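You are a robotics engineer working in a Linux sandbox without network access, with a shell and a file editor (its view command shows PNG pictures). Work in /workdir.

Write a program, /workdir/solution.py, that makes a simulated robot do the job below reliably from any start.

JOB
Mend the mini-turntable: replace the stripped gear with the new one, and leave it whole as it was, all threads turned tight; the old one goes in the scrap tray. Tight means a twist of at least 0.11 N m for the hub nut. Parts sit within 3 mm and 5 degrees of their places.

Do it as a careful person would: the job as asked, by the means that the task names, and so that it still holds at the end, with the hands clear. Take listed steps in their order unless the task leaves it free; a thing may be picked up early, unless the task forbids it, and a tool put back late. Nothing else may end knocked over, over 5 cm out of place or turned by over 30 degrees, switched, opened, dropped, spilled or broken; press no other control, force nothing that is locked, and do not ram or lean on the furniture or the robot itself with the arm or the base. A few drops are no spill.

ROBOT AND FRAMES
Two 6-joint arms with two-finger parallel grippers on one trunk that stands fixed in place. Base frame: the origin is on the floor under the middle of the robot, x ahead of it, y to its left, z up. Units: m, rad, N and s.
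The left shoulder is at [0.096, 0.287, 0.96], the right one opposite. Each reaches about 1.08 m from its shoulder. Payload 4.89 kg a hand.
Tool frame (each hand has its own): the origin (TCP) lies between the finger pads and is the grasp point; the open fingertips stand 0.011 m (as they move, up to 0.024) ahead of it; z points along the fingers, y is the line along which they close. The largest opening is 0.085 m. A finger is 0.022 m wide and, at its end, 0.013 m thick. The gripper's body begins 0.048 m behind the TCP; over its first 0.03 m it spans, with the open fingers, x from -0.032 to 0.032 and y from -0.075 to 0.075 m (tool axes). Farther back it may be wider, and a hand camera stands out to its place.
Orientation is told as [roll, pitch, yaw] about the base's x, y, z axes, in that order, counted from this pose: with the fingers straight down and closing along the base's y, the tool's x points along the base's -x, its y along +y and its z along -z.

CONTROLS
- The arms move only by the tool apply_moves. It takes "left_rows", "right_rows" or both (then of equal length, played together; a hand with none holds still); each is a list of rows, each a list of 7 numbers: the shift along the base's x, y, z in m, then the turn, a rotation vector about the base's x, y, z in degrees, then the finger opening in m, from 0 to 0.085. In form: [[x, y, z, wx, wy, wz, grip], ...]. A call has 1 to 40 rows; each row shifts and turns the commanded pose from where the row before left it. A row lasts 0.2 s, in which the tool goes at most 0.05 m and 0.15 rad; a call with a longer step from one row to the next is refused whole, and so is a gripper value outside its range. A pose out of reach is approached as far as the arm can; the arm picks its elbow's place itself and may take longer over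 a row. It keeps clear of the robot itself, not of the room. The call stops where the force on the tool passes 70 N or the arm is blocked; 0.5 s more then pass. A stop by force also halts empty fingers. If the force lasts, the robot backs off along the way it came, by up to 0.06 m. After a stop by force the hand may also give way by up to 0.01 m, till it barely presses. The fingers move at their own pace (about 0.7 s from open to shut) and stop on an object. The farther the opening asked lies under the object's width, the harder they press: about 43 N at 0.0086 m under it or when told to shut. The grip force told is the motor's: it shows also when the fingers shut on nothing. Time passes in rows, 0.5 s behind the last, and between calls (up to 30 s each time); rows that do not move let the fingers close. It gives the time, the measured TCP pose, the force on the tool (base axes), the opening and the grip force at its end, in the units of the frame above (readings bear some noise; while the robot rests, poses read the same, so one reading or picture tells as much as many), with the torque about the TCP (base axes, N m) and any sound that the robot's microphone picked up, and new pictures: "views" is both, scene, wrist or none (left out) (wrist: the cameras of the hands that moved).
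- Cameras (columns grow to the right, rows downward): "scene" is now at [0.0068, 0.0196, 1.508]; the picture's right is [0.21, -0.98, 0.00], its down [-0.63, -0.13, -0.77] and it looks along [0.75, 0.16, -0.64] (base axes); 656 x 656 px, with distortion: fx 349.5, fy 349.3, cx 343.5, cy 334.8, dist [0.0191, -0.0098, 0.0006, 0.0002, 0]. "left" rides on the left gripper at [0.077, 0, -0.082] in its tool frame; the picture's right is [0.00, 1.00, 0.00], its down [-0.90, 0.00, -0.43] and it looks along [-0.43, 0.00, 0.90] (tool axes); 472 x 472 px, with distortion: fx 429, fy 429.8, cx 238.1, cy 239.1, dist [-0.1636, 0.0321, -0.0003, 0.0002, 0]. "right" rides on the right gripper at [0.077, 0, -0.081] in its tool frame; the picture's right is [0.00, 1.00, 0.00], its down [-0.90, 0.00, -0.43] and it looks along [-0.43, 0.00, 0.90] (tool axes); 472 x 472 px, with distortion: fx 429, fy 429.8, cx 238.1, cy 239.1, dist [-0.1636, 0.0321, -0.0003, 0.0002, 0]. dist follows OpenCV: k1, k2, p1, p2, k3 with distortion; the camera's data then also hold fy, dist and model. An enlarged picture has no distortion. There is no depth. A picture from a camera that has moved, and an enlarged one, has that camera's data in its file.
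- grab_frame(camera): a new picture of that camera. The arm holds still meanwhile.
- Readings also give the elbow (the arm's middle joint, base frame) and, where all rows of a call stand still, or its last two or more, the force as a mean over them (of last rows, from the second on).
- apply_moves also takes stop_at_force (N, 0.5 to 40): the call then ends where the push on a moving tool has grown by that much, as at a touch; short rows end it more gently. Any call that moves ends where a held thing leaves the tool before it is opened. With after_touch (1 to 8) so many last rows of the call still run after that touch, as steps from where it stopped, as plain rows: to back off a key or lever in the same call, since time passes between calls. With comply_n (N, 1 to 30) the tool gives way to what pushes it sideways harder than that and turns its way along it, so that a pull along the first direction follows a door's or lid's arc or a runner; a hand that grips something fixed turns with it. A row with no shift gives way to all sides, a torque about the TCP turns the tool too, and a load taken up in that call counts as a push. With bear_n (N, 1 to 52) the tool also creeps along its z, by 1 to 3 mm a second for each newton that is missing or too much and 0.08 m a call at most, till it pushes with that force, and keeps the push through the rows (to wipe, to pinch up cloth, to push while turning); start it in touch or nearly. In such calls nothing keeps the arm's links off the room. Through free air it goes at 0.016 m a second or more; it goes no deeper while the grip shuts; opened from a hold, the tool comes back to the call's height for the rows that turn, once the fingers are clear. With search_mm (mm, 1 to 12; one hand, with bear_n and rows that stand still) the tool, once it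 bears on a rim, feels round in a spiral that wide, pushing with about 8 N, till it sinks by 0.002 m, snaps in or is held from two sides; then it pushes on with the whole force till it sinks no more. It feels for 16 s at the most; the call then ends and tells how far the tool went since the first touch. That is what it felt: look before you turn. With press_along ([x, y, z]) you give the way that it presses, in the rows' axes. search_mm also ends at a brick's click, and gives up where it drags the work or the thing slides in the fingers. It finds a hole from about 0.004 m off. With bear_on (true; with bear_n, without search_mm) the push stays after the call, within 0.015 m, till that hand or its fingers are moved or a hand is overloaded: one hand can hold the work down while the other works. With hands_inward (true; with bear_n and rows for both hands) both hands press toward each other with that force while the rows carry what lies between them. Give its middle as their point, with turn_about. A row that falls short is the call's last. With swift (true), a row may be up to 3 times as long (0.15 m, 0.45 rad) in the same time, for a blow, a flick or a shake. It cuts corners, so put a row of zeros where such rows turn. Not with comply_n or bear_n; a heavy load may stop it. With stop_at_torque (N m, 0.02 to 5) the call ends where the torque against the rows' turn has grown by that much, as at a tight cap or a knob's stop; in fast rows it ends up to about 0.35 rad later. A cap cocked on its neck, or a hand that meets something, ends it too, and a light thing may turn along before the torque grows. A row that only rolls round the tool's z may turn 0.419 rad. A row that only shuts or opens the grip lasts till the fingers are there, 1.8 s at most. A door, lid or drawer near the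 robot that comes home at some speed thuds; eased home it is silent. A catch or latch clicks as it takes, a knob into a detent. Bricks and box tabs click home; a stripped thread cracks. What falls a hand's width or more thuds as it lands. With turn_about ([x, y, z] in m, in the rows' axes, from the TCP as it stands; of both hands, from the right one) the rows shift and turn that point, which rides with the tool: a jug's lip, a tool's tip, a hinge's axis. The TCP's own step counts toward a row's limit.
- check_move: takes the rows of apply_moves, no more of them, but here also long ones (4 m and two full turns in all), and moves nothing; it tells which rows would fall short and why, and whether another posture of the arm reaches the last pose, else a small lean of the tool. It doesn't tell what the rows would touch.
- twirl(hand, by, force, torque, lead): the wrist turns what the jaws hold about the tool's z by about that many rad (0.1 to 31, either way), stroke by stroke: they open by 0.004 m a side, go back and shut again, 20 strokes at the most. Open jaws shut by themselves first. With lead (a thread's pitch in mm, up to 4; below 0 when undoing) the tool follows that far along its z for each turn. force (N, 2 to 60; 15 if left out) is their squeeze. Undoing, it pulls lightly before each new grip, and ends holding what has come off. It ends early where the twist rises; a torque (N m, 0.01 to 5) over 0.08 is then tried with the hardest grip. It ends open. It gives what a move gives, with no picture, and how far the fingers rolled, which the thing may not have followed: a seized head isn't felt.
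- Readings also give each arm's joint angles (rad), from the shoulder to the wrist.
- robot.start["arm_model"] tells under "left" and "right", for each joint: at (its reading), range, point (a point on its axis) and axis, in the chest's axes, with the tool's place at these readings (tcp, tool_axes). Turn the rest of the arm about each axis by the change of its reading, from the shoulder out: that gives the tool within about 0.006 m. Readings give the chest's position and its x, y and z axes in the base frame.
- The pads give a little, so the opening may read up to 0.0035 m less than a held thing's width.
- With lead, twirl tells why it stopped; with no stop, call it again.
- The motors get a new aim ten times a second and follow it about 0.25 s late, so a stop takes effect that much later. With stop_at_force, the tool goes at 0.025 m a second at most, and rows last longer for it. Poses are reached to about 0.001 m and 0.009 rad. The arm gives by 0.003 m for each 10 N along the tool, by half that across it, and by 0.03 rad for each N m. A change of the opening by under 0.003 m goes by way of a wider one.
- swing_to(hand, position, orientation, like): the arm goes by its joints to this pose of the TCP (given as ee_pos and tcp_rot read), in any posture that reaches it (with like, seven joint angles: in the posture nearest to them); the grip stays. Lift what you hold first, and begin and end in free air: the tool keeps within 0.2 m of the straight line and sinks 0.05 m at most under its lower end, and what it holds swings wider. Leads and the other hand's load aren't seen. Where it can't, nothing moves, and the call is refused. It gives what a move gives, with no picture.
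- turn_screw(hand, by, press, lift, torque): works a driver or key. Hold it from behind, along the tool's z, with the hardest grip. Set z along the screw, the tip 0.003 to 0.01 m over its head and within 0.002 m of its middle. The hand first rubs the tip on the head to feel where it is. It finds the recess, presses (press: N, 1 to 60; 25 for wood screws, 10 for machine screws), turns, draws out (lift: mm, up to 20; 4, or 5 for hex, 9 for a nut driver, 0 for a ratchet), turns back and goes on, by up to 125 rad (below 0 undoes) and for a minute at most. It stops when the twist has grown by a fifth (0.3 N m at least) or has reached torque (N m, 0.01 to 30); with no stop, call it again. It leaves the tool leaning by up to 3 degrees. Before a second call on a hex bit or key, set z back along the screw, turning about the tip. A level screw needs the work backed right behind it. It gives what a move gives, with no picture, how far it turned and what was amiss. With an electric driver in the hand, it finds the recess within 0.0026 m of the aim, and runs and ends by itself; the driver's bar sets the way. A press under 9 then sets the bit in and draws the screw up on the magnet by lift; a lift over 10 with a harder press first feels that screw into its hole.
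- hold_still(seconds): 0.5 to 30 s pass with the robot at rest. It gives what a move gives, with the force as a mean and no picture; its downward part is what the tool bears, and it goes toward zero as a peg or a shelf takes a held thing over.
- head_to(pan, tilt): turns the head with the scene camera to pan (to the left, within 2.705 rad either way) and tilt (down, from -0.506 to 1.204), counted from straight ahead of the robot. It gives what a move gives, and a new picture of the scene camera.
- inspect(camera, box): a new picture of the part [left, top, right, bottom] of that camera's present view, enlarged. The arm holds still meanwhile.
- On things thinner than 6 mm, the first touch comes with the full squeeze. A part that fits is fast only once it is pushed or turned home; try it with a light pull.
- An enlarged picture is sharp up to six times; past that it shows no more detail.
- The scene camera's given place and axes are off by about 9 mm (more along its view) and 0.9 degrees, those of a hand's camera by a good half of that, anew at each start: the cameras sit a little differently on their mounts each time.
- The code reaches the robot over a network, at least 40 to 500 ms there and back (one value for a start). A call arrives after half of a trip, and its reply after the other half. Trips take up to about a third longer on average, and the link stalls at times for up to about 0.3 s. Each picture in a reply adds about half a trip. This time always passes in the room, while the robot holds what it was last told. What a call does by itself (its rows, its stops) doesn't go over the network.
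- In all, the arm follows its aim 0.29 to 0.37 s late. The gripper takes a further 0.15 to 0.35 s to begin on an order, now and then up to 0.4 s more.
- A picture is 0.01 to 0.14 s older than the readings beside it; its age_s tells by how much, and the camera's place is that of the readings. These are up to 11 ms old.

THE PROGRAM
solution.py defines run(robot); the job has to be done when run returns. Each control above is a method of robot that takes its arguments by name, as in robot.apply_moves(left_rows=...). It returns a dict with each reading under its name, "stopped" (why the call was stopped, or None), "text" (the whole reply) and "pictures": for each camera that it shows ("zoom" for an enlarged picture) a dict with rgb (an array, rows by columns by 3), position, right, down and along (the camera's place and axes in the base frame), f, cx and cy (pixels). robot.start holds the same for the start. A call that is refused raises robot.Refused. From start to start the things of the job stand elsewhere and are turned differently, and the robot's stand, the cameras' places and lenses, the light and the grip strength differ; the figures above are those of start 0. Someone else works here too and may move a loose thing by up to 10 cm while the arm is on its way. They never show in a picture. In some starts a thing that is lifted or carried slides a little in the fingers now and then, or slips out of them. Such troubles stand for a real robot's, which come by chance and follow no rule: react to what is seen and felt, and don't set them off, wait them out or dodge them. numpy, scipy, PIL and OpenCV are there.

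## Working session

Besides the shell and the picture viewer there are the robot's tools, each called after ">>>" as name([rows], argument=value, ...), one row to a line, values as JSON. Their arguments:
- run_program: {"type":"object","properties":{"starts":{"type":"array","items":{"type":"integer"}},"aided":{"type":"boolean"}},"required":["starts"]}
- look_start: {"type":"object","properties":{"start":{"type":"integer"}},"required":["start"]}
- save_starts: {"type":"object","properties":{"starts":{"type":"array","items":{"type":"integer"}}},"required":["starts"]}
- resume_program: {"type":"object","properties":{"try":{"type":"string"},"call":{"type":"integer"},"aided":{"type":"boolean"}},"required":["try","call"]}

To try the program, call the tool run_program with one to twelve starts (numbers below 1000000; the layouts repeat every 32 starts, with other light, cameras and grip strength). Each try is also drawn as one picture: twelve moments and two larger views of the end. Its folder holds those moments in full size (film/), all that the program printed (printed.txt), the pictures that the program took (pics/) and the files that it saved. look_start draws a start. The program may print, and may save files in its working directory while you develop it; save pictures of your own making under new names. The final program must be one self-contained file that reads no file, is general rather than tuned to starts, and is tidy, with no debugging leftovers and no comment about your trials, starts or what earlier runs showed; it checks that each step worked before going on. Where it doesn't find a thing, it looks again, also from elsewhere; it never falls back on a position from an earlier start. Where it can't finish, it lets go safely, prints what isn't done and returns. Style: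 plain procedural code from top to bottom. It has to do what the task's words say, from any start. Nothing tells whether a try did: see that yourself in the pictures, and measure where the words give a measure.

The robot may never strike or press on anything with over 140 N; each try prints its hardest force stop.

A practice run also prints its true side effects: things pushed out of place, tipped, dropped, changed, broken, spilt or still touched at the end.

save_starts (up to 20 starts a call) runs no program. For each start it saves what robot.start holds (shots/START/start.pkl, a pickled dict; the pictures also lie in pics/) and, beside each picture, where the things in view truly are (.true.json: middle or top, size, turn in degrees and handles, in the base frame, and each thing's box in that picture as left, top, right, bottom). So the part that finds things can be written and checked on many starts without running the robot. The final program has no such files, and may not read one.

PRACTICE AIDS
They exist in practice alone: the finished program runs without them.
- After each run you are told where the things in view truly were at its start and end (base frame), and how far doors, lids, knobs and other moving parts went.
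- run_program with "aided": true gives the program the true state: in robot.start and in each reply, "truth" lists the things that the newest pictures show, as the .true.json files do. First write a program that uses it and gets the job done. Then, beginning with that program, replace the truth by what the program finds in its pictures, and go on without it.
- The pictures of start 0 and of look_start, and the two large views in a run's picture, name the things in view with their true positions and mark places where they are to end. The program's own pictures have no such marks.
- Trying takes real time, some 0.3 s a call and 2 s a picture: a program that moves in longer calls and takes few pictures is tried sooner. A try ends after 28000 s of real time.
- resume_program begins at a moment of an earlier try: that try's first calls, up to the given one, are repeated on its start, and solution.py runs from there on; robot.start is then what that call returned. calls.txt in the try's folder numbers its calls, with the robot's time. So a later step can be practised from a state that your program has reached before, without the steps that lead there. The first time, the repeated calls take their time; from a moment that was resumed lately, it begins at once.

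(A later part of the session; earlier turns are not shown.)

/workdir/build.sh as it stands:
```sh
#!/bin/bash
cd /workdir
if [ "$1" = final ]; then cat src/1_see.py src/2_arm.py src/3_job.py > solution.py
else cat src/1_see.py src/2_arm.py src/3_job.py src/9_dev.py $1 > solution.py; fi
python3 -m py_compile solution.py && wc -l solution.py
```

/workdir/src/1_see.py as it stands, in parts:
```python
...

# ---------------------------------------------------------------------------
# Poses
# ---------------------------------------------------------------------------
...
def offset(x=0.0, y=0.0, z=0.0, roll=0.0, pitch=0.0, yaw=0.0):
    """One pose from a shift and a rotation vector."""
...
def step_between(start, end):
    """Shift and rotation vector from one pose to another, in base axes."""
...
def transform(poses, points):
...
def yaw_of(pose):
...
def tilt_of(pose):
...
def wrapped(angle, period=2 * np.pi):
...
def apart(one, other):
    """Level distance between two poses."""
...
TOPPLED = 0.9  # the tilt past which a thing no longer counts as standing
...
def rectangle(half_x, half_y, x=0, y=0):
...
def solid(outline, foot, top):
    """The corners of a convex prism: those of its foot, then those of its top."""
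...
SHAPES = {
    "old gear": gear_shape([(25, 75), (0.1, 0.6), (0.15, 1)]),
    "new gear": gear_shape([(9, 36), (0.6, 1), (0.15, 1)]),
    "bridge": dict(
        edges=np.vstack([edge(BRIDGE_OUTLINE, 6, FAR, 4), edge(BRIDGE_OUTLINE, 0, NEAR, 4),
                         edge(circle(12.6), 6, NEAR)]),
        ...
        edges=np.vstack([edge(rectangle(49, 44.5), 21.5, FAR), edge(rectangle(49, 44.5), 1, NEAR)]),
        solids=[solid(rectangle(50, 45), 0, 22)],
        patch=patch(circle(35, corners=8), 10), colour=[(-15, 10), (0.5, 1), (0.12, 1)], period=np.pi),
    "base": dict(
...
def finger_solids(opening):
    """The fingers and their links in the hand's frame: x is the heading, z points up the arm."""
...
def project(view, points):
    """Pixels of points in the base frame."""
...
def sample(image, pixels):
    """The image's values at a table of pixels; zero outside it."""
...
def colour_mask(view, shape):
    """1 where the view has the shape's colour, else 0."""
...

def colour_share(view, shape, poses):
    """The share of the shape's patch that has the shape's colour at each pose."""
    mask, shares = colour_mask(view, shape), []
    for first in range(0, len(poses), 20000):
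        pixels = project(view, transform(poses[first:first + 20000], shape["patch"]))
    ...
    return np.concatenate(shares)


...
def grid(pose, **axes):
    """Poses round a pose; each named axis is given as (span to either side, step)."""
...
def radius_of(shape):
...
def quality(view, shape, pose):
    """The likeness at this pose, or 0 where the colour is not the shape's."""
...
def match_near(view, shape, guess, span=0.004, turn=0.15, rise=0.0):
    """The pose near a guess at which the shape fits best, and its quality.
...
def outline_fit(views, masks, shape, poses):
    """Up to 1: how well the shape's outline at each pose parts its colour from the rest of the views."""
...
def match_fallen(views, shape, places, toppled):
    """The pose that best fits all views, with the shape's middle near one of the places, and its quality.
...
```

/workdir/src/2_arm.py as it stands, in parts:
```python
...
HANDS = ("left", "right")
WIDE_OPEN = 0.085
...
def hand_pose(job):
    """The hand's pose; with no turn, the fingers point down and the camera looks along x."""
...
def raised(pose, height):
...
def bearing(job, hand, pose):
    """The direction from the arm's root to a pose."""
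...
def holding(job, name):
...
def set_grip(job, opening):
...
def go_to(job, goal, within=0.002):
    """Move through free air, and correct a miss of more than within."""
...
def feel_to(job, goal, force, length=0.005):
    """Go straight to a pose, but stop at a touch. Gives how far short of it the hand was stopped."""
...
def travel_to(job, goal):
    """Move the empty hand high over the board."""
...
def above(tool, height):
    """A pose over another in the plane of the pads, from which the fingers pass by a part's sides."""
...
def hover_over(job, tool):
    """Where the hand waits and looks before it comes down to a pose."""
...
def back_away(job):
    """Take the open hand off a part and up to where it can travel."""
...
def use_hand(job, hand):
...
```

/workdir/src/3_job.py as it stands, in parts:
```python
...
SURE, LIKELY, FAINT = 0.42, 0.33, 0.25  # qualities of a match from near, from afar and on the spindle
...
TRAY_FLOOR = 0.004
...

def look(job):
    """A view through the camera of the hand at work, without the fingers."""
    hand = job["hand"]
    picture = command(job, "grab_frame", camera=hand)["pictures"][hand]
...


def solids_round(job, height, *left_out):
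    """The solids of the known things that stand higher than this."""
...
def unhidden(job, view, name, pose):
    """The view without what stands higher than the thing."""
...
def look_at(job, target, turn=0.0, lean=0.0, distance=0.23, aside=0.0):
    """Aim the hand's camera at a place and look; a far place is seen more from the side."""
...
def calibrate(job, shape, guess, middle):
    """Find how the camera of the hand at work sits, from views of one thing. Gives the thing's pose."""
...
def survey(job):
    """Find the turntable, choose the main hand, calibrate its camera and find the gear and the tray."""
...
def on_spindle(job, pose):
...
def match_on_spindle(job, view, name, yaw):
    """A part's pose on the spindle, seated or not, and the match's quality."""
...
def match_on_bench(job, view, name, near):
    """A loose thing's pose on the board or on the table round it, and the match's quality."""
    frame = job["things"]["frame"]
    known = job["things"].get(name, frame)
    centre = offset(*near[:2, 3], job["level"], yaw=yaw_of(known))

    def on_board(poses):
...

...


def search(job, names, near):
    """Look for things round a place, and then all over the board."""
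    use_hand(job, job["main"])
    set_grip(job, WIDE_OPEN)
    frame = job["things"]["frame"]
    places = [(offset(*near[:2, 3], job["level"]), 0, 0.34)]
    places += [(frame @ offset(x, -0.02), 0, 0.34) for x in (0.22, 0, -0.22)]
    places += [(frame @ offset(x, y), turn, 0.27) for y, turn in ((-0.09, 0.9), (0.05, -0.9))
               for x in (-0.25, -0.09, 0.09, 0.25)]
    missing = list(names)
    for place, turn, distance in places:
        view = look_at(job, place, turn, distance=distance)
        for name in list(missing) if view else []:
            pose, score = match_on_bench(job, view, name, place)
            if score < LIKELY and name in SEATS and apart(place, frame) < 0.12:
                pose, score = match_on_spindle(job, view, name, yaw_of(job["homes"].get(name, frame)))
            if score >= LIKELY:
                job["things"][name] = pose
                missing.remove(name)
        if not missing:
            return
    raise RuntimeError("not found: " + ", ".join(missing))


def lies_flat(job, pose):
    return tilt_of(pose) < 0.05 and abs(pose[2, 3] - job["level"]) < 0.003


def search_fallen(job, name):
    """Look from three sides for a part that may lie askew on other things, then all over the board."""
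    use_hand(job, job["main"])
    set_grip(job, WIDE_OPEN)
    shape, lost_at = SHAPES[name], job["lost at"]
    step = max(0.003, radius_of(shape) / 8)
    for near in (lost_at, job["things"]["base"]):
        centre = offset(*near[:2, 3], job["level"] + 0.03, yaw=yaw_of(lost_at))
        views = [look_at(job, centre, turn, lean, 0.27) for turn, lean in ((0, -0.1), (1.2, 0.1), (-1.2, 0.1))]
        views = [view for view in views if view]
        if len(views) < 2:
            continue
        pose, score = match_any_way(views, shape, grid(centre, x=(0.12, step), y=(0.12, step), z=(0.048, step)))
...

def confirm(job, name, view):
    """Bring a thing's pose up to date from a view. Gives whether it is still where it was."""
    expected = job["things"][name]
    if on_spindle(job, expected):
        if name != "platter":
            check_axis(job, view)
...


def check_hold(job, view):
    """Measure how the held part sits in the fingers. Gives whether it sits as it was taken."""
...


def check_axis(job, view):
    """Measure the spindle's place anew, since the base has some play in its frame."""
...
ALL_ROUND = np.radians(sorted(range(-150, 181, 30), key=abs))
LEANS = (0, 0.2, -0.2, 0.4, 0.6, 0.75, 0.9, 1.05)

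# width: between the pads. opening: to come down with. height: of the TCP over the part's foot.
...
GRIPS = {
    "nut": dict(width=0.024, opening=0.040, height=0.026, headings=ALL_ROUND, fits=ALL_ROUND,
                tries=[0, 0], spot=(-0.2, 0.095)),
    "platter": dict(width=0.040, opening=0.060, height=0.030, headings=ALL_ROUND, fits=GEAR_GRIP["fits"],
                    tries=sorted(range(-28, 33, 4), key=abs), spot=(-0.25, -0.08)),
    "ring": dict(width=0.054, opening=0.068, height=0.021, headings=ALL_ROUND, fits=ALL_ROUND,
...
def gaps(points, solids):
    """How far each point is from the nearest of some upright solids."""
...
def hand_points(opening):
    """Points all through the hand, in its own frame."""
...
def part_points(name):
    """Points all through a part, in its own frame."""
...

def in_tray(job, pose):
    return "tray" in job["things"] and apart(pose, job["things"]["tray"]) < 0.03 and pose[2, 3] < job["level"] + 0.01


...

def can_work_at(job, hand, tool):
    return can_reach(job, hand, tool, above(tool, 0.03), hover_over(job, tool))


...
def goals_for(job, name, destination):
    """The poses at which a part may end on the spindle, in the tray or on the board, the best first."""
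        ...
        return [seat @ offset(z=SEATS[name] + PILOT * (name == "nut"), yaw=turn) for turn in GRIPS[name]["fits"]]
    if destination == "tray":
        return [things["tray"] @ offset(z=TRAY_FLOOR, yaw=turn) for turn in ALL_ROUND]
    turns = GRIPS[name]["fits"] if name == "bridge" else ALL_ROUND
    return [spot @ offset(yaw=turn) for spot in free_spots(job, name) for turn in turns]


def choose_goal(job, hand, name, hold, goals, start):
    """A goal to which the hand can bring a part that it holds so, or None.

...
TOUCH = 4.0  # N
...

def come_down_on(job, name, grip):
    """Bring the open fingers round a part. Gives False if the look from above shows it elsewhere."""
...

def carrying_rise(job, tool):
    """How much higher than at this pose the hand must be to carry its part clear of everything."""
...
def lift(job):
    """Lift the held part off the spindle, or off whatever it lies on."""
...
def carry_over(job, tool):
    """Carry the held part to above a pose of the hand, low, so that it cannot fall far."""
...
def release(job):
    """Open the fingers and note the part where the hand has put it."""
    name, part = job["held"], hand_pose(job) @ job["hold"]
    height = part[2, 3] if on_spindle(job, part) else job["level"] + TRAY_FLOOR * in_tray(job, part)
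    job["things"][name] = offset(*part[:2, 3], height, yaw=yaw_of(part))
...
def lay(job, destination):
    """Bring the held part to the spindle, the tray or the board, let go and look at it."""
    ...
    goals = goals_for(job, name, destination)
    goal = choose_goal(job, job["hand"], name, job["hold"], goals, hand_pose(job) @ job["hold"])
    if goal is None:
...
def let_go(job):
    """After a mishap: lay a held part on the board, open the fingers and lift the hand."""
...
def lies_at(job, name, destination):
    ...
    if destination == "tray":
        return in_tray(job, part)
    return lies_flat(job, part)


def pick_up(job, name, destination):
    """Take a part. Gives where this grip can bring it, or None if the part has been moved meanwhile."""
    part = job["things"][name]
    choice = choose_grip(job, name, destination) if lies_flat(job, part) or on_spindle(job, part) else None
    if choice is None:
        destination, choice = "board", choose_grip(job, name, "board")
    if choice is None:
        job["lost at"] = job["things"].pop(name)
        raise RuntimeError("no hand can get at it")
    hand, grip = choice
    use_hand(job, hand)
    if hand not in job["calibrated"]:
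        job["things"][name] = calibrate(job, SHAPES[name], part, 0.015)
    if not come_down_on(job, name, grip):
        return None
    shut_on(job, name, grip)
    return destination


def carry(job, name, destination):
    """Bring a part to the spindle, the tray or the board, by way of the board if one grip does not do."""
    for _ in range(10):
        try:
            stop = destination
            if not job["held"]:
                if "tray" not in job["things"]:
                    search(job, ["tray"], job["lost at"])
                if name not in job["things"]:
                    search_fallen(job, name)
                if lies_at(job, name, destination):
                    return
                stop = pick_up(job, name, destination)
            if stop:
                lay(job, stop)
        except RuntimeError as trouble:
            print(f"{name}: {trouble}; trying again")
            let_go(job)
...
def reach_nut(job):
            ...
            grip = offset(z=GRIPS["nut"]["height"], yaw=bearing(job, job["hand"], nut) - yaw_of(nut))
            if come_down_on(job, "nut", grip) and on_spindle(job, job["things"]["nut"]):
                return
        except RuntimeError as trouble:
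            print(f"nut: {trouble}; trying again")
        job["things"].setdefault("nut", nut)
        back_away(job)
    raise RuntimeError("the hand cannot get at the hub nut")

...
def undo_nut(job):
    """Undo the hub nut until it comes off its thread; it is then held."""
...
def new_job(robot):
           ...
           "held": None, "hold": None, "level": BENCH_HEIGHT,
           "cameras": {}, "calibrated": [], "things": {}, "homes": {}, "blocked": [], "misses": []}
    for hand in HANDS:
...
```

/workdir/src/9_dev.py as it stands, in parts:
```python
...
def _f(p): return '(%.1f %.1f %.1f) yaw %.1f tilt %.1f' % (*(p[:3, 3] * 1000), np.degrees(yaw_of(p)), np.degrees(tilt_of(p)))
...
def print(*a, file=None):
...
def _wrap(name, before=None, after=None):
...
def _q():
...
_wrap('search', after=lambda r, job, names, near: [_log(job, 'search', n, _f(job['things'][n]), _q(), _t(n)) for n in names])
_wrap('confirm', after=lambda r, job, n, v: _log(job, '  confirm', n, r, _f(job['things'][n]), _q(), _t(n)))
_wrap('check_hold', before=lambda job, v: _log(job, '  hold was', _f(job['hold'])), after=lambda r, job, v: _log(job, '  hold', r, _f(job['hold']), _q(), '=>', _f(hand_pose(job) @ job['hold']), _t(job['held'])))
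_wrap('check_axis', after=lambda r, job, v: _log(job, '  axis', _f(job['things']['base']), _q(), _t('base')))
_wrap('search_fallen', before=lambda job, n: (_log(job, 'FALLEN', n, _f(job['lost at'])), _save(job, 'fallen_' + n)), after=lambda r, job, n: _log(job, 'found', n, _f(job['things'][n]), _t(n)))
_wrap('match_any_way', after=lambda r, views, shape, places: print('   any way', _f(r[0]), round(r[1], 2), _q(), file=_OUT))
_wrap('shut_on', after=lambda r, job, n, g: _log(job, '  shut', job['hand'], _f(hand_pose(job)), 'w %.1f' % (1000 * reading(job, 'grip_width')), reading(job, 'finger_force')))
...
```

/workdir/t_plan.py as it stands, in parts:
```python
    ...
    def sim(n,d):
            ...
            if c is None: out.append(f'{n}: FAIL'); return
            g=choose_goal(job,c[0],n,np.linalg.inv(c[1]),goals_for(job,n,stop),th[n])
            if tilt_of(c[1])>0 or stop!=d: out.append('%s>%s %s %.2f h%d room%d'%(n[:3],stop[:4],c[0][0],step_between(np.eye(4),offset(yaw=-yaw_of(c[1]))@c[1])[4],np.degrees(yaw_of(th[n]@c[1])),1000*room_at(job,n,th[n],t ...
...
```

```bash
cd /workdir && python3 - <<'EOF'
p='src/1_see.py'; s=open(p).read()
s=s.replace('''        solids=[solid(rectangle(50, 45), 0, 22)],
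''','''        solids=[solid(rectangle(50, 45), 0, 4)] + [solid(wall, 4, 22) for side in (-1, 1) for wall in (
            rectangle(2, 45, x=48 * side), rectangle(50, 2, y=43 * side))],
''')
s=s.replace('''def colour_share(view, shape, poses):''','''def colour_at(view, shape, pose):
    """Narrow ranges round the colour that a thing has in this light."""
    pixels = project(view, transform(pose[None], shape["patch"]))
    hue, saturation, _ = np.median(sample(view["hsv"], pixels)[0], axis=0)
    return [(hue - 4 - 6 * saturation, hue + 4 + 6 * saturation), (0.68 * saturation, 1.35 * saturation), (0.05, 1)]


def colour_share(view, shape, poses):''')
open(p,'w').write(s)

p='src/3_job.py'; s=open(p).read()
a=s.index('def search(job, names, near):'); b=s.index('def check_hold(')
s=s[:a]+'''def search(job, names, near):
    """Look for things that stand on the board: round a place, and then all over it."""
    use_hand(job, job["main"])
    set_grip(job, WIDE_OPEN)
    frame = job["things"]["frame"]
    places = [(offset(*near[:2, 3], job["level"]), 0, 0.34)]
    places += [(frame @ offset(x, -0.02), 0, 0.34) for x in (0.22, 0, -0.22)]
    places += [(frame @ offset(x, y), turn, 0.27) for y, turn in ((-0.09, 0.9), (0.05, -0.9))
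               for x in (-0.25, -0.09, 0.09, 0.25)]
    missing = list(names)
    for place, turn, distance in places:
        view = look_at(job, place, turn, distance=distance)
        for name in list(missing) if view else []:
            pose, score = match_on_bench(job, view, name, place)
            if score >= LIKELY:
                job["things"][name] = pose
                missing.remove(name)
        if not missing:
            return
    raise RuntimeError("not found: " + ", ".join(missing))


def lies_flat(job, pose):
    return tilt_of(pose) < 0.06 and abs(pose[2, 3] - job["level"]) < 0.002


def match_lost(job, views, name, centre):
    """The pose of a part that may lie in any way near a place, or None."""
    shape = dict(SHAPES[name], colour=job["colours"].get(name, SHAPES[name]["colour"]))
    step = max(0.003, radius_of(shape) / 8)
    places = grid(centre, x=(0.12, step), y=(0.12, step), z=(0.048, step))
    pose, score = match_fallen(views, shape, places, toppled=False)
    if name in TOPPLING:
        masks = [colour_mask(view, shape) for view in views]
        if score < LIKELY or outline_fit(views, masks, shape, pose[None])[0] < 0.75:
            pose, score = match_fallen(views, shape, places, toppled=True)
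            score *= score > 0.75
    points = transform(pose, part_points(name))
    hovers = min(gaps(points, solids_round(job, job["level"])).min(), points[:, 2].min() - job["level"])
    return pose if score >= LIKELY and hovers < 0.008 else None


def search_lost(job, name):
    """Look for a part from three sides: round the place where it was lost, then all over the bench."""
    use_hand(job, job["main"])
    set_grip(job, WIDE_OPEN)
    lost_at, frame = job["lost at"], job["things"]["frame"]
    places = [frame @ offset(x, y) for x in (-0.4, -0.2, 0, 0.2, 0.4) for y in (-0.1, 0.12)]
    places = [lost_at] + sorted(places, key=lambda place: apart(place, lost_at))
    for turn_all, near in [(turn, place) for turn in (0, 0.6) for place in places]:
        centre = offset(*near[:2, 3], job["level"] + 0.035)
        views = [look_at(job, centre, turn + turn_all, lean, 0.27) for turn, lean in SEARCH_VIEWS]
        views = [view for view in views if view]
        pose = match_lost(job, views, name, centre) if len(views) > 1 else None
        if pose is None:
            continue
        if tilt_of(pose) > TOPPLED:
            heading = np.arctan2(-pose[1, 2], -pose[0, 2])
            pose = offset(*pose[:3, 3], yaw=heading) @ offset(pitch=-tilt_of(pose))
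        elif not SHAPES[name]["period"]:
            pose = pose @ offset(yaw=yaw_of(lost_at) - yaw_of(pose))
        if lies_flat(job, pose) or on_spindle(job, pose):
            pose = offset(*pose[:3, 3], yaw=yaw_of(pose))
        job["things"][name] = pose
        return
    raise RuntimeError(f"the {name} is lost")


def forget(job, name):
    job["lost at"] = job["things"].pop(name)


def confirm(job, name, view):
    """Bring a thing's pose up to date from a view; a thing that is not there is forgotten."""
    expected, shape = job["things"][name], SHAPES[name]
    if on_spindle(job, expected):
        if name != "platter":
            check_axis(job, view)
        pose, score = match_on_spindle(job, view, name, yaw_of(expected))
    else:
        pose, score = match_near(unhidden(job, view, name, expected), shape, expected, 0.006, np.pi / 6)
    if score < (FAINT if on_spindle(job, pose) else SURE):
        forget(job, name)
        raise RuntimeError(f"the {name} is not where it was expected")
    if shape["period"]:
        turned = yaw_of(pose) - yaw_of(expected)
        pose = pose @ offset(yaw=wrapped(turned, shape["period"]) - turned)
    if name in TOPPLING and job["hand"] == job["main"]:
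        job["colours"].setdefault(name, colour_at(view, shape, pose))
    job["things"][name] = pose


'''+s[b:]
s=s.replace('''

def look(job):''','''
SEARCH_VIEWS = [(0, -0.2), (1.3, -0.1), (-1.3, 0.1)]  # turn and lean of the hand
TOPPLING = ("nut", "old gear", "new gear")


def look(job):''',1)
s=s.replace('''    """A loose thing's pose on the board or on the table round it, and the match's quality."""
    frame = job["things"]["frame"]
    known = job["things"].get(name, frame)
    centre = offset(*near[:2, 3], job["level"], yaw=yaw_of(known))
''','''    """The pose of a loose thing that stands on the board, and the match's quality."""
    frame = job["things"]["frame"]
    centre = offset(*near[:2, 3], job["level"], yaw=yaw_of(frame))
''')
a=s.index('def in_tray('); b=s.index('def can_work_at(')
s=s[:a]+'''def in_tray(job, name, pose):
    if "tray" not in job["things"]:
        return False
    points = transform(np.linalg.inv(job["things"]["tray"]) @ pose, part_points(name))
    return points[:, 2].min() < 0.012 and gaps(points - [0, 0, 1], SHAPES["tray"]["solids"][:1]).max() < 0


def room_at(job, name, part, tool):
    """The room that the open hand has at a pose, when the part lies at its own."""
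    points = transform(tool, hand_points(GRIPS[name]["opening"]))
    ground = transform(part, part_points(name))[:, 2].min()
    if points[:, 2].min() < min(ground, job["level"]) - 0.001:
        return -1.0
    return gaps(points, solids_round(job, ground + 0.002, name)).min()


'''+s[b:]
a=s.index('def choose_goal('); b=s.index('# ---------------------------------------------------------------------------\n# Taking, carrying')
s=s[:a]+'''def resting(name, hold, goal):
    """The held part's pose at a goal. Where the hand cannot lean so far, it is tilted, and rights itself."""
    tool = goal @ np.linalg.inv(hold)
    lean = np.arctan2(-tool[2, 0], tool[2, 2])
    tool = tool @ offset(pitch=np.clip(lean, *LEAN_LIMITS) - lean)
    points = np.vstack([hand_points(GRIPS[name]["width"]), transform(hold, part_points(name))])
    return raised(tool @ hold, goal[2, 3] - transform(tool, points)[:, 2].min())


def choose_goal(job, hand, name, hold, goals, start):
    """The pose to which the hand can bring a part that it holds so, or None.

    Of the goals at the best place, the one that asks the least turn from the hand's start is taken.
    """
    places = [tuple(goal[:2, 3].round(4)) for goal in goals]
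    turns = [0 if on_spindle(job, goal) else abs(wrapped(yaw_of(goal) - yaw_of(start) - yaw_of(hold)))
             for goal in goals]
    for index in np.lexsort((turns, [places.index(place) for place in places])):
        goal = goals[index] if on_spindle(job, goals[index]) else resting(name, hold, goals[index])
        tool = goal @ np.linalg.inv(hold)
        if can_work_at(job, hand, tool) and room_at(job, name, goal, tool) > 0.003:
            return goal
    return None


def standing_grips(name, leans):
    """Poses of the hand on a standing part, each with its cost. The fingertips go equally deep in all."""
    grip = GRIPS[name]
    for lean in leans:
        height = grip["height"] - 0.024 + 0.012 * np.cos(lean) + 0.011 * abs(np.sin(lean))
        for heading in grip["headings"]:
            yield offset(z=height, yaw=heading) @ offset(pitch=lean) @ offset(z=0.012), 2 * abs(lean)


def toppled_grips(name, part):
    """Poses of the hand on a toppled part, with the pads level; the cost is the tilt that the part keeps."""
    ground = transform(part, part_points(name))[:, 2].min()
    for heading, way in ((0, 1), (np.pi, -1)):
        for pitch in (-0.5, -0.25, 0, 0.25, 0.5):
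            lean = pitch + way * tilt_of(part)
            pose = offset(z=GRIPS[name]["height"] - 0.014, yaw=heading) @ offset(pitch=lean) @ offset(z=0.012)
            lowest = transform(part @ pose, np.vstack(finger_solids(GRIPS[name]["width"])))[:, 2].min()
            back = max(0, ground + 0.002 - lowest) / np.cos(pitch)
            yield pose @ offset(z=back), 4 * max(0.5, abs(lean - np.clip(lean, *LEAN_LIMITS)))


def choose_grip(job, name, destination):
    """The hand, and its pose in the part's frame, that brings a part to a destination, or None.

    Work on the spindle is done upright with the main hand. Far places are reached by
    leaning the hand about the line of its pads, so that the part stays level.
    """
    part = job["things"][name]
    upright = destination == "spindle" or on_spindle(job, part)
    grips = toppled_grips(name, part) if tilt_of(part) > TOPPLED else standing_grips(name, [0] if upright else LEANS)
    options = []
    for pose, cost in grips:
        tool = part @ pose
        room = room_at(job, name, part, tool)
        if room < (0.003 if destination == "spindle" else -0.002):
            continue
        misses = sum(np.linalg.norm(step_between(tool, miss) * [1, 1, 1, 0.04, 0.04, 0.04]) < 0.01
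                     for miss in job["misses"])
        cost += tilt_of(tool) + 2 * abs(tool[2, 1]) + misses + 60 * max(0, 0.012 - room) + 600 * max(0, 0.003 - room)
        for hand in [job["main"]] if upright else HANDS:
            twist = abs(wrapped(yaw_of(tool) - bearing(job, hand, part)))
            options.append((cost + 0.2 * twist + 1.5 * (hand != job["main"]), hand, pose))
    goals = goals_for(job, name, destination)
    for _, hand, pose in sorted(options, key=lambda option: option[0]):
        if can_work_at(job, hand, part @ pose):
            if choose_goal(job, hand, name, np.linalg.inv(pose), goals, part @ pose) is not None:
                return hand, pose
    return None


'''+s[b:]
s=s.replace('''LEANS = (0, 0.2, -0.2, 0.4, 0.6, 0.75, 0.9, 1.05)
''','''LEANS = (0, 0.2, -0.2, 0.4, 0.6, 0.75, 0.9, 1.05)  # of the hand, its camera going up
LEAN_LIMITS = (-0.45, 1.06)  # past these the camera or the hand's body would touch the board
''')
a=s.index('def come_down_on('); b=s.index('def carrying_rise(')
s=s[:a]+'''def lies_askew(job, part):
    return not lies_flat(job, part) and not on_spindle(job, part)


def missed(job, name, why):
    """Note a grip that failed; the part is to be looked for afresh."""
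    job["misses"].append(hand_pose(job))
    forget(job, name)
    raise RuntimeError(why)


def come_down_on(job, name, grip):
    """Bring the open fingers round a part. One that lies askew is less well known, so they go deeper."""
    job["grip"] = GRIPS[name]["opening"]
    travel_to(job, hover_over(job, job["things"][name] @ grip))
    deeper = 0.003 * lies_askew(job, job["things"][name])
    if not deeper:
        confirm(job, name, look(job))
    tool = job["things"][name] @ grip
    go_to(job, above(tool, 0.03))
    if feel_to(job, above(tool, -deeper), TOUCH) > 0.0035 + deeper:
        missed(job, name, "the fingers met something on their way down")
    if not deeper and apart(tool, hand_pose(job)) > 0.0008:
        go_to(job, offset(*(tool - job["aim"])[:2, 3]) @ job["aim"])


def shut_on(job, name, grip):
    """Shut the fingers on a part and note how it sits in them."""
    set_grip(job, 0)
    if not holding(job, name):
        missed(job, name, "the fingers did not get hold of it")
    part = job["things"].pop(name)
    if on_spindle(job, part):
        job["homes"].setdefault(name, part)
    job["held"], job["hold"] = name, np.linalg.inv(grip)
    job["hold"][[0, 2], 3] = (np.linalg.inv(hand_pose(job)) @ part)[[0, 2], 3]


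'''+s[b:]
s=s.replace('''job["level"] + TRAY_FLOOR * in_tray(job, part)''','''job["level"] + TRAY_FLOOR * in_tray(job, name, part)''')
s=s.replace('''job["hold"], goals, hand_pose(job) @ job["hold"])''','''job["hold"], goals, hand_pose(job))''')
s=s.replace('''    if destination == "tray":
        confirm(job, "tray", view)
    confirm(job, name, view)
''','''    confirm(job, name, view)
    if destination == "tray":
        confirm(job, "tray", view)
''')
s=s.replace('''        return in_tray(job, part)
    return lies_flat''','''        return in_tray(job, name, part)
    return lies_flat''')
a=s.index('def pick_up('); b=s.index('# ---------------------------------------------------------------------------\n# The hub nut')
s=s[:a]+'''def pick_up(job, name, destination):
    """Take a part. Gives where this grip can bring it: the destination, or else the board."""
    part = job["things"][name]
    choice = None if lies_askew(job, part) else choose_grip(job, name, destination)
    if choice is None:
        destination, choice = "board", choose_grip(job, name, "board")
    if choice is None:
        missed(job, name, "no hand can get at it")
    hand, grip = choice
    use_hand(job, hand)
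    if hand not in job["calibrated"] and lies_flat(job, part):
        job["things"][name] = calibrate(job, SHAPES[name], part, 0.015)
    come_down_on(job, name, grip)
    shut_on(job, name, grip)
    return destination


def carry(job, name, destination):
    """Bring a part to the spindle, the tray or the board, and see that it is there."""
    for _ in range(15):
        if not job["held"]:
            if "tray" not in job["things"]:
                search(job, ["tray"], job["lost at"])
            if name not in job["things"]:
                search_lost(job, name)
            if lies_at(job, name, destination):
                return
        try:
            lay(job, destination if job["held"] else pick_up(job, name, destination))
        except RuntimeError as trouble:
            print(f"{name}: {trouble}; trying again")
            let_go(job)
    raise RuntimeError(f"the {name} could not be brought to the {destination}")


'''+s[b:]
s=s.replace('''            if come_down_on(job, "nut", grip) and on_spindle(job, job["things"]["nut"]):
                return
        except RuntimeError as trouble:
            print(f"nut: {trouble}; trying again")
        job["things"].setdefault("nut", nut)
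        back_away(job)
''','''            come_down_on(job, "nut", grip)
            return
        except RuntimeError as trouble:
            print(f"nut: {trouble}; trying again")
            job["things"]["nut"] = nut
            back_away(job)
''')
s=s.replace('"blocked": [], "misses": []}','"colours": {}, "blocked": [], "misses": []}')
open(p,'w').write(s)
p='src/9_dev.py'; s=open(p).read()
s=s.replace("'search_fallen'","'search_lost'").replace("_wrap('match_any_way', after=lambda r, views, shape, places:","_wrap('match_fallen', after=lambda r, views, shape, places, toppled:").replace("n, r, _f(job['things'][n]), _q()","n, 'True', _f(job['things'][n]), _q()")
s=s.replace("round(r[1], 2), _q(), file=_OUT)","round(r[1], 2), _q() and '', file=_OUT)")
open(p,'w').write(s)
EOF
sed -i 's/goals_for(job,n,stop),th\[n\])/goals_for(job,n,stop),th[n]@c[1])/' t_plan.py
cat > x_topple.py <<'EOF'

_RND = np.random.default_rng()
def topple(job, name):
    part = job["things"][name]; hand = job["main"]; use_hand(job, hand)
    for heading in _RND.permutation(GRIPS[name]["headings"]):
        lean = 1.05
        h = GRIPS[name]["height"] - 0.024 + 0.012 * np.cos(lean) + 0.011 * np.sin(lean)
        grip = offset(z=h, yaw=heading) @ offset(pitch=lean) @ offset(z=0.012)
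        tool = part @ grip
        end = raised(tool @ offset(pitch=-1.5), 0.0)
        if can_work_at(job, hand, tool) and can_work_at(job, hand, end) and room_at(job, name, part, tool) > 0.003 and room_at(job, name, part, raised(end, 0.01)) > 0.003: break
    else:
        print("cannot topple"); return
    come_down_on(job, name, grip); shut_on(job, name, grip); lift(job)
    pts = np.vstack([hand_points(0.02), transform(job["hold"], part_points(name))])
    end = raised(end, job["level"] - transform(end, pts)[:, 2].min())
    carry_over(job, end); feel_to(job, end, 4); release(job); back_away(job); forget(job, name)
    print("TOPPLED", name, "; it slipped out")
def mend(job):
    survey(job)
    job["homes"]["nut"] = job["things"]["nut"]
    lay(job, pick_up(job, "new gear", "board"))
    for k in range(2):
        topple(job, "new gear"); carry(job, "new gear", "board")
    undo_nut(job); carry(job, "nut", "board")
    for k in range(3):
        topple(job, "nut")
        if k == 2 and "nut" not in job["things"]:
            search_lost(job, "nut")
            p = job["things"]["nut"] @ offset(z=0.014) @ offset(pitch=np.pi)
            if tilt_of(p) < 2:
                job["things"]["nut"] = offset(*p[:3, 3], yaw=np.arctan2(-p[1, 2], -p[0, 2])) @ offset(pitch=-tilt_of(p))
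                try: lay(job, pick_up(job, "nut", "board")); forget(job, "nut")
                except RuntimeError as e: print(e); let_go(job)
                print("FLIPPED; it slipped out")
        carry(job, "nut", "board")
EOF
./build.sh x_topple.py
```

```text
1574 solution.py
```

>>> run_program(starts=[4,12,13,17,20,29], aided=true)

```text
start 4: the program ran to its end; ended at 306 s after 62 calls; force stops 0; side effects: none; picture: runs/023_start4/film.png
truly, at the start (base frame, m): gear middle [0.479, -0.527, 0.781], turned 170.0 degrees; mini-turntable platter middle [0.6, -0.425, 0.826], turned -90.0 degrees; hub nut middle [0.6, -0.425, 0.844], turned -90.0 degrees; scrap tray top [0.595, -0.585, 0.769], turned 10.0 degrees; scrap tray middle [0.595, -0.585, 0.776], turned 10.0 degrees; mini-turntable base middle [0.6, -0.425, 0.807], turned -90.0 degrees; repair board middle [0.58, -0.425, 0.756], turned -90.0 degrees
truly, at the end (base frame, m): gear middle [0.471, -0.425, 0.781], turned -180.0 degrees; mini-turntable platter middle [0.6, -0.425, 0.826], turned -90.0 degrees; hub nut middle [0.693, -0.226, 0.772], turned -74.0 degrees; scrap tray top [0.595, -0.585, 0.769], turned 10.0 degrees; mini-turntable base middle [0.6, -0.425, 0.807], turned -90.0 degrees; repair board middle [0.58, -0.425, 0.756], turned -90.0 degrees; scrap tray middle [0.595, -0.585, 0.776], turned 10.0 degrees
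cannot topple
cannot topple
Not done: the fingers met something on their way down
real 315 s, cpu 15 s, calls 62

start 12: the program ran to its end; ended at 648 s after 271 calls; force stops 0; side effects: tt gear on the floor; picture: runs/023_start12/film.png
truly, at the start (base frame, m): gear middle [0.807, -0.024, 0.781], turned -27.0 degrees; mini-turntable platter middle [0.76, 0.23, 0.826], turned -45.0 degrees; hub nut middle [0.76, 0.23, 0.844], turned -45.0 degrees; scrap tray top [0.866, 0.069, 0.769], turned -57.0 degrees; mini-turntable base middle [0.76, 0.23, 0.807], turned -45.0 degrees; repair board middle [0.746, 0.216, 0.756], turned -45.0 degrees; scrap tray middle [0.866, 0.069, 0.776], turned -57.0 degrees
truly, at the end (base frame, m): gear middle [0.563, 0.033, 0.017], turned 77.0 degrees; mini-turntable platter middle [0.76, 0.23, 0.826], turned -45.0 degrees; hub nut middle [0.76, 0.23, 0.844], turned -45.0 degrees; scrap tray top [0.866, 0.069, 0.769], turned -57.0 degrees
TOPPLED new gear ; it slipped out
new gear: the fingers met something on their way down; trying again
new gear: the fingers met something on their way down; trying again
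Not done: the new gear is lost
real 535 s, cpu 86 s, calls 271

start 13: the program ran to its end; ended at 643 s after 159 calls; force stops 0; side effects: none; picture: runs/023_start13/film.png
truly, at the start (base frame, m): gear middle [0.888, 0.062, 0.781], turned 37.0 degrees; mini-turntable platter middle [0.76, 0.159, 0.826], turned -45.0 degrees; hub nut middle [0.76, 0.159, 0.844], turned -45.0 degrees; scrap tray top [0.955, -0.036, 0.769], turned -45.0 degrees; yellow painting t-shirt middle [0.629, 0.653, 0.784]; mini-turntable base middle [0.76, 0.159, 0.807], turned -45.0 degrees; repair board middle [0.746, 0.145, 0.756], turned -45.0 degrees
truly, at the end (base frame, m): gear middle [0.668, 0.067, 0.781], turned 75.0 degrees; mini-turntable platter middle [0.76, 0.159, 0.826], turned -45.0 degrees; hub nut middle [0.689, 0.366, 0.772], turned 3.0 degrees; scrap tray top [0.955, -0.036, 0.769], turned -45.0 degrees
cannot topple
cannot topple
TOPPLED nut ; it slipped out
TOPPLED nut ; it slipped out
TOPPLED nut ; it slipped out
FLIPPED; it slipped out
real 649 s, cpu 100 s, calls 159

start 17: the program ran to its end; ended at 703 s after 250 calls; force stops 0; side effects: none; picture: runs/023_start17/film.png
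truly, at the start (base frame, m): gear middle [0.828, 0.003, 0.781], turned 33.0 degrees; mini-turntable platter middle [0.76, 0.23, 0.826], turned -45.0 degrees; hub nut middle [0.76, 0.23, 0.844], turned -45.0 degrees; scrap tray top [0.873, 0.148, 0.769], turned -134.0 degrees; mini-turntable base middle [0.76, 0.23, 0.807], turned -45.0 degrees; repair board middle [0.746, 0.216, 0.756], turned -45.0 degrees
truly, at the end (base frame, m): gear middle [0.66, 0.123, 0.782], turned 0.0 degrees; mini-turntable platter middle [0.76, 0.23, 0.826], turned -45.0 degrees; hub nut middle [0.76, 0.23, 0.844], turned -45.0 degrees; scrap tray top [0.873, 0.148, 0.769], turned -134.0 degrees
TOPPLED new gear ; it slipped out
new gear: the fingers met something on their way down; trying again
new gear: the fingers met something on their way down; trying again
new gear: the fingers met something on their way down; trying again
new gear: the fingers met something on their way down; trying again
new gear: the fingers met something on their way down; trying again
new gear: the fingers met something on their way down; trying again
new gear: the fingers met something on their way down; trying again
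new gear: the fingers met something on their way down; trying again
new gear: the fingers met something on their way down; trying again
new gear: the fingers met something on their way down; trying again
new gear: the fingers met something on their way down; trying again
new gear: the fingers met something on their way down; trying again
new gear: the fingers met something on their way down; trying again
new gear: the fingers met something on their way down; trying again
new gear: the fingers met something on their way down; trying again
Not done: the new gear could not be brought to the board
real 736 s, cpu 260 s, calls 250

start 20: the program ran to its end; ended at 763 s after 262 calls; force stops 0; side effects: none; picture: runs/023_start20/film.png
truly, at the start (base frame, m): gear middle [0.895, 0.106, 0.781], turned -72.0 degrees; mini-turntable platter middle [0.831, 0.23, 0.826], turned -45.0 degrees; hub nut middle [0.831, 0.23, 0.844], turned -45.0 degrees; scrap tray top [0.966, 0.015, 0.769], turned 64.0 degrees
truly, at the end (base frame, m): gear middle [0.722, 0.124, 0.782], turned -119.0 degrees; mini-turntable platter middle [0.831, 0.23, 0.826], turned -45.0 degrees; hub nut middle [0.831, 0.23, 0.844], turned -45.0 degrees; scrap tray top [0.966, 0.015, 0.769], turned 64.0 degrees
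TOPPLED new gear ; it slipped out
new gear: the fingers met something on their way down; trying again
new gear: the fingers met something on their way down; trying again
new gear: the fingers met something on their way down; trying again
new gear: the fingers met something on their way down; trying again
new gear: the fingers met something on their way down; trying again
new gear: the fingers met something on their way down; trying again
new gear: the fingers met something on their way down; trying again
new gear: the fingers met something on their way down; trying again
new gear: the fingers met something on their way down; trying again
new gear: the fingers met something on their way down; trying again
new gear: the fingers met something on their way down; trying again
new gear: the fingers met something on their way down; trying again
new gear: the fingers met something on their way down; trying again
new gear: the fingers met something on their way down; trying again
new gear: the fingers met something on their way down; trying again
Not done: the new gear could not be brought to the board
real 772 s, cpu 268 s, calls 262

start 29: the program ran to its end; ended at 663 s after 244 calls; force stops 0; side effects: none; picture: runs/023_start29/film.png
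truly, at the start (base frame, m): gear middle [0.82, -0.011, 0.781], turned 149.0 degrees; mini-turntable platter middle [0.796, 0.194, 0.826], turned -45.0 degrees; hub nut middle [0.796, 0.194, 0.844], turned -45.0 degrees; scrap tray top [0.905, 0.083, 0.769], turned -116.0 degrees; yellow painting t-shirt middle [0.664, 0.689, 0.784]
truly, at the end (base frame, m): gear middle [0.705, 0.087, 0.782], turned 156.0 degrees; mini-turntable platter middle [0.796, 0.194, 0.826], turned -45.0 degrees; hub nut middle [0.796, 0.194, 0.844], turned -45.0 degrees; scrap tray top [0.905, 0.083, 0.769], turned -116.0 degrees
TOPPLED new gear ; it slipped out
new gear: the fingers met something on their way down; trying again
new gear: the fingers met something on their way down; trying again
new gear: the fingers met something on their way down; trying again
new gear: the fingers met something on their way down; trying again
new gear: the fingers met something on their way down; trying again
new gear: the fingers met something on their way down; trying again
new gear: the fingers met something on their way down; trying again
new gear: the fingers met something on their way down; trying again
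new gear: the fingers met something on their way down; trying again
new gear: the fingers met something on their way down; trying again
new gear: the fingers met something on their way down; trying again
new gear: the fingers met something on their way down; trying again
new gear: the fingers met something on their way down; trying again
new gear: the fingers met something on their way down; trying again
new gear: the fingers met something on their way down; trying again
Not done: the new gear could not be brought to the board
real 700 s, cpu 258 s, calls 244
```

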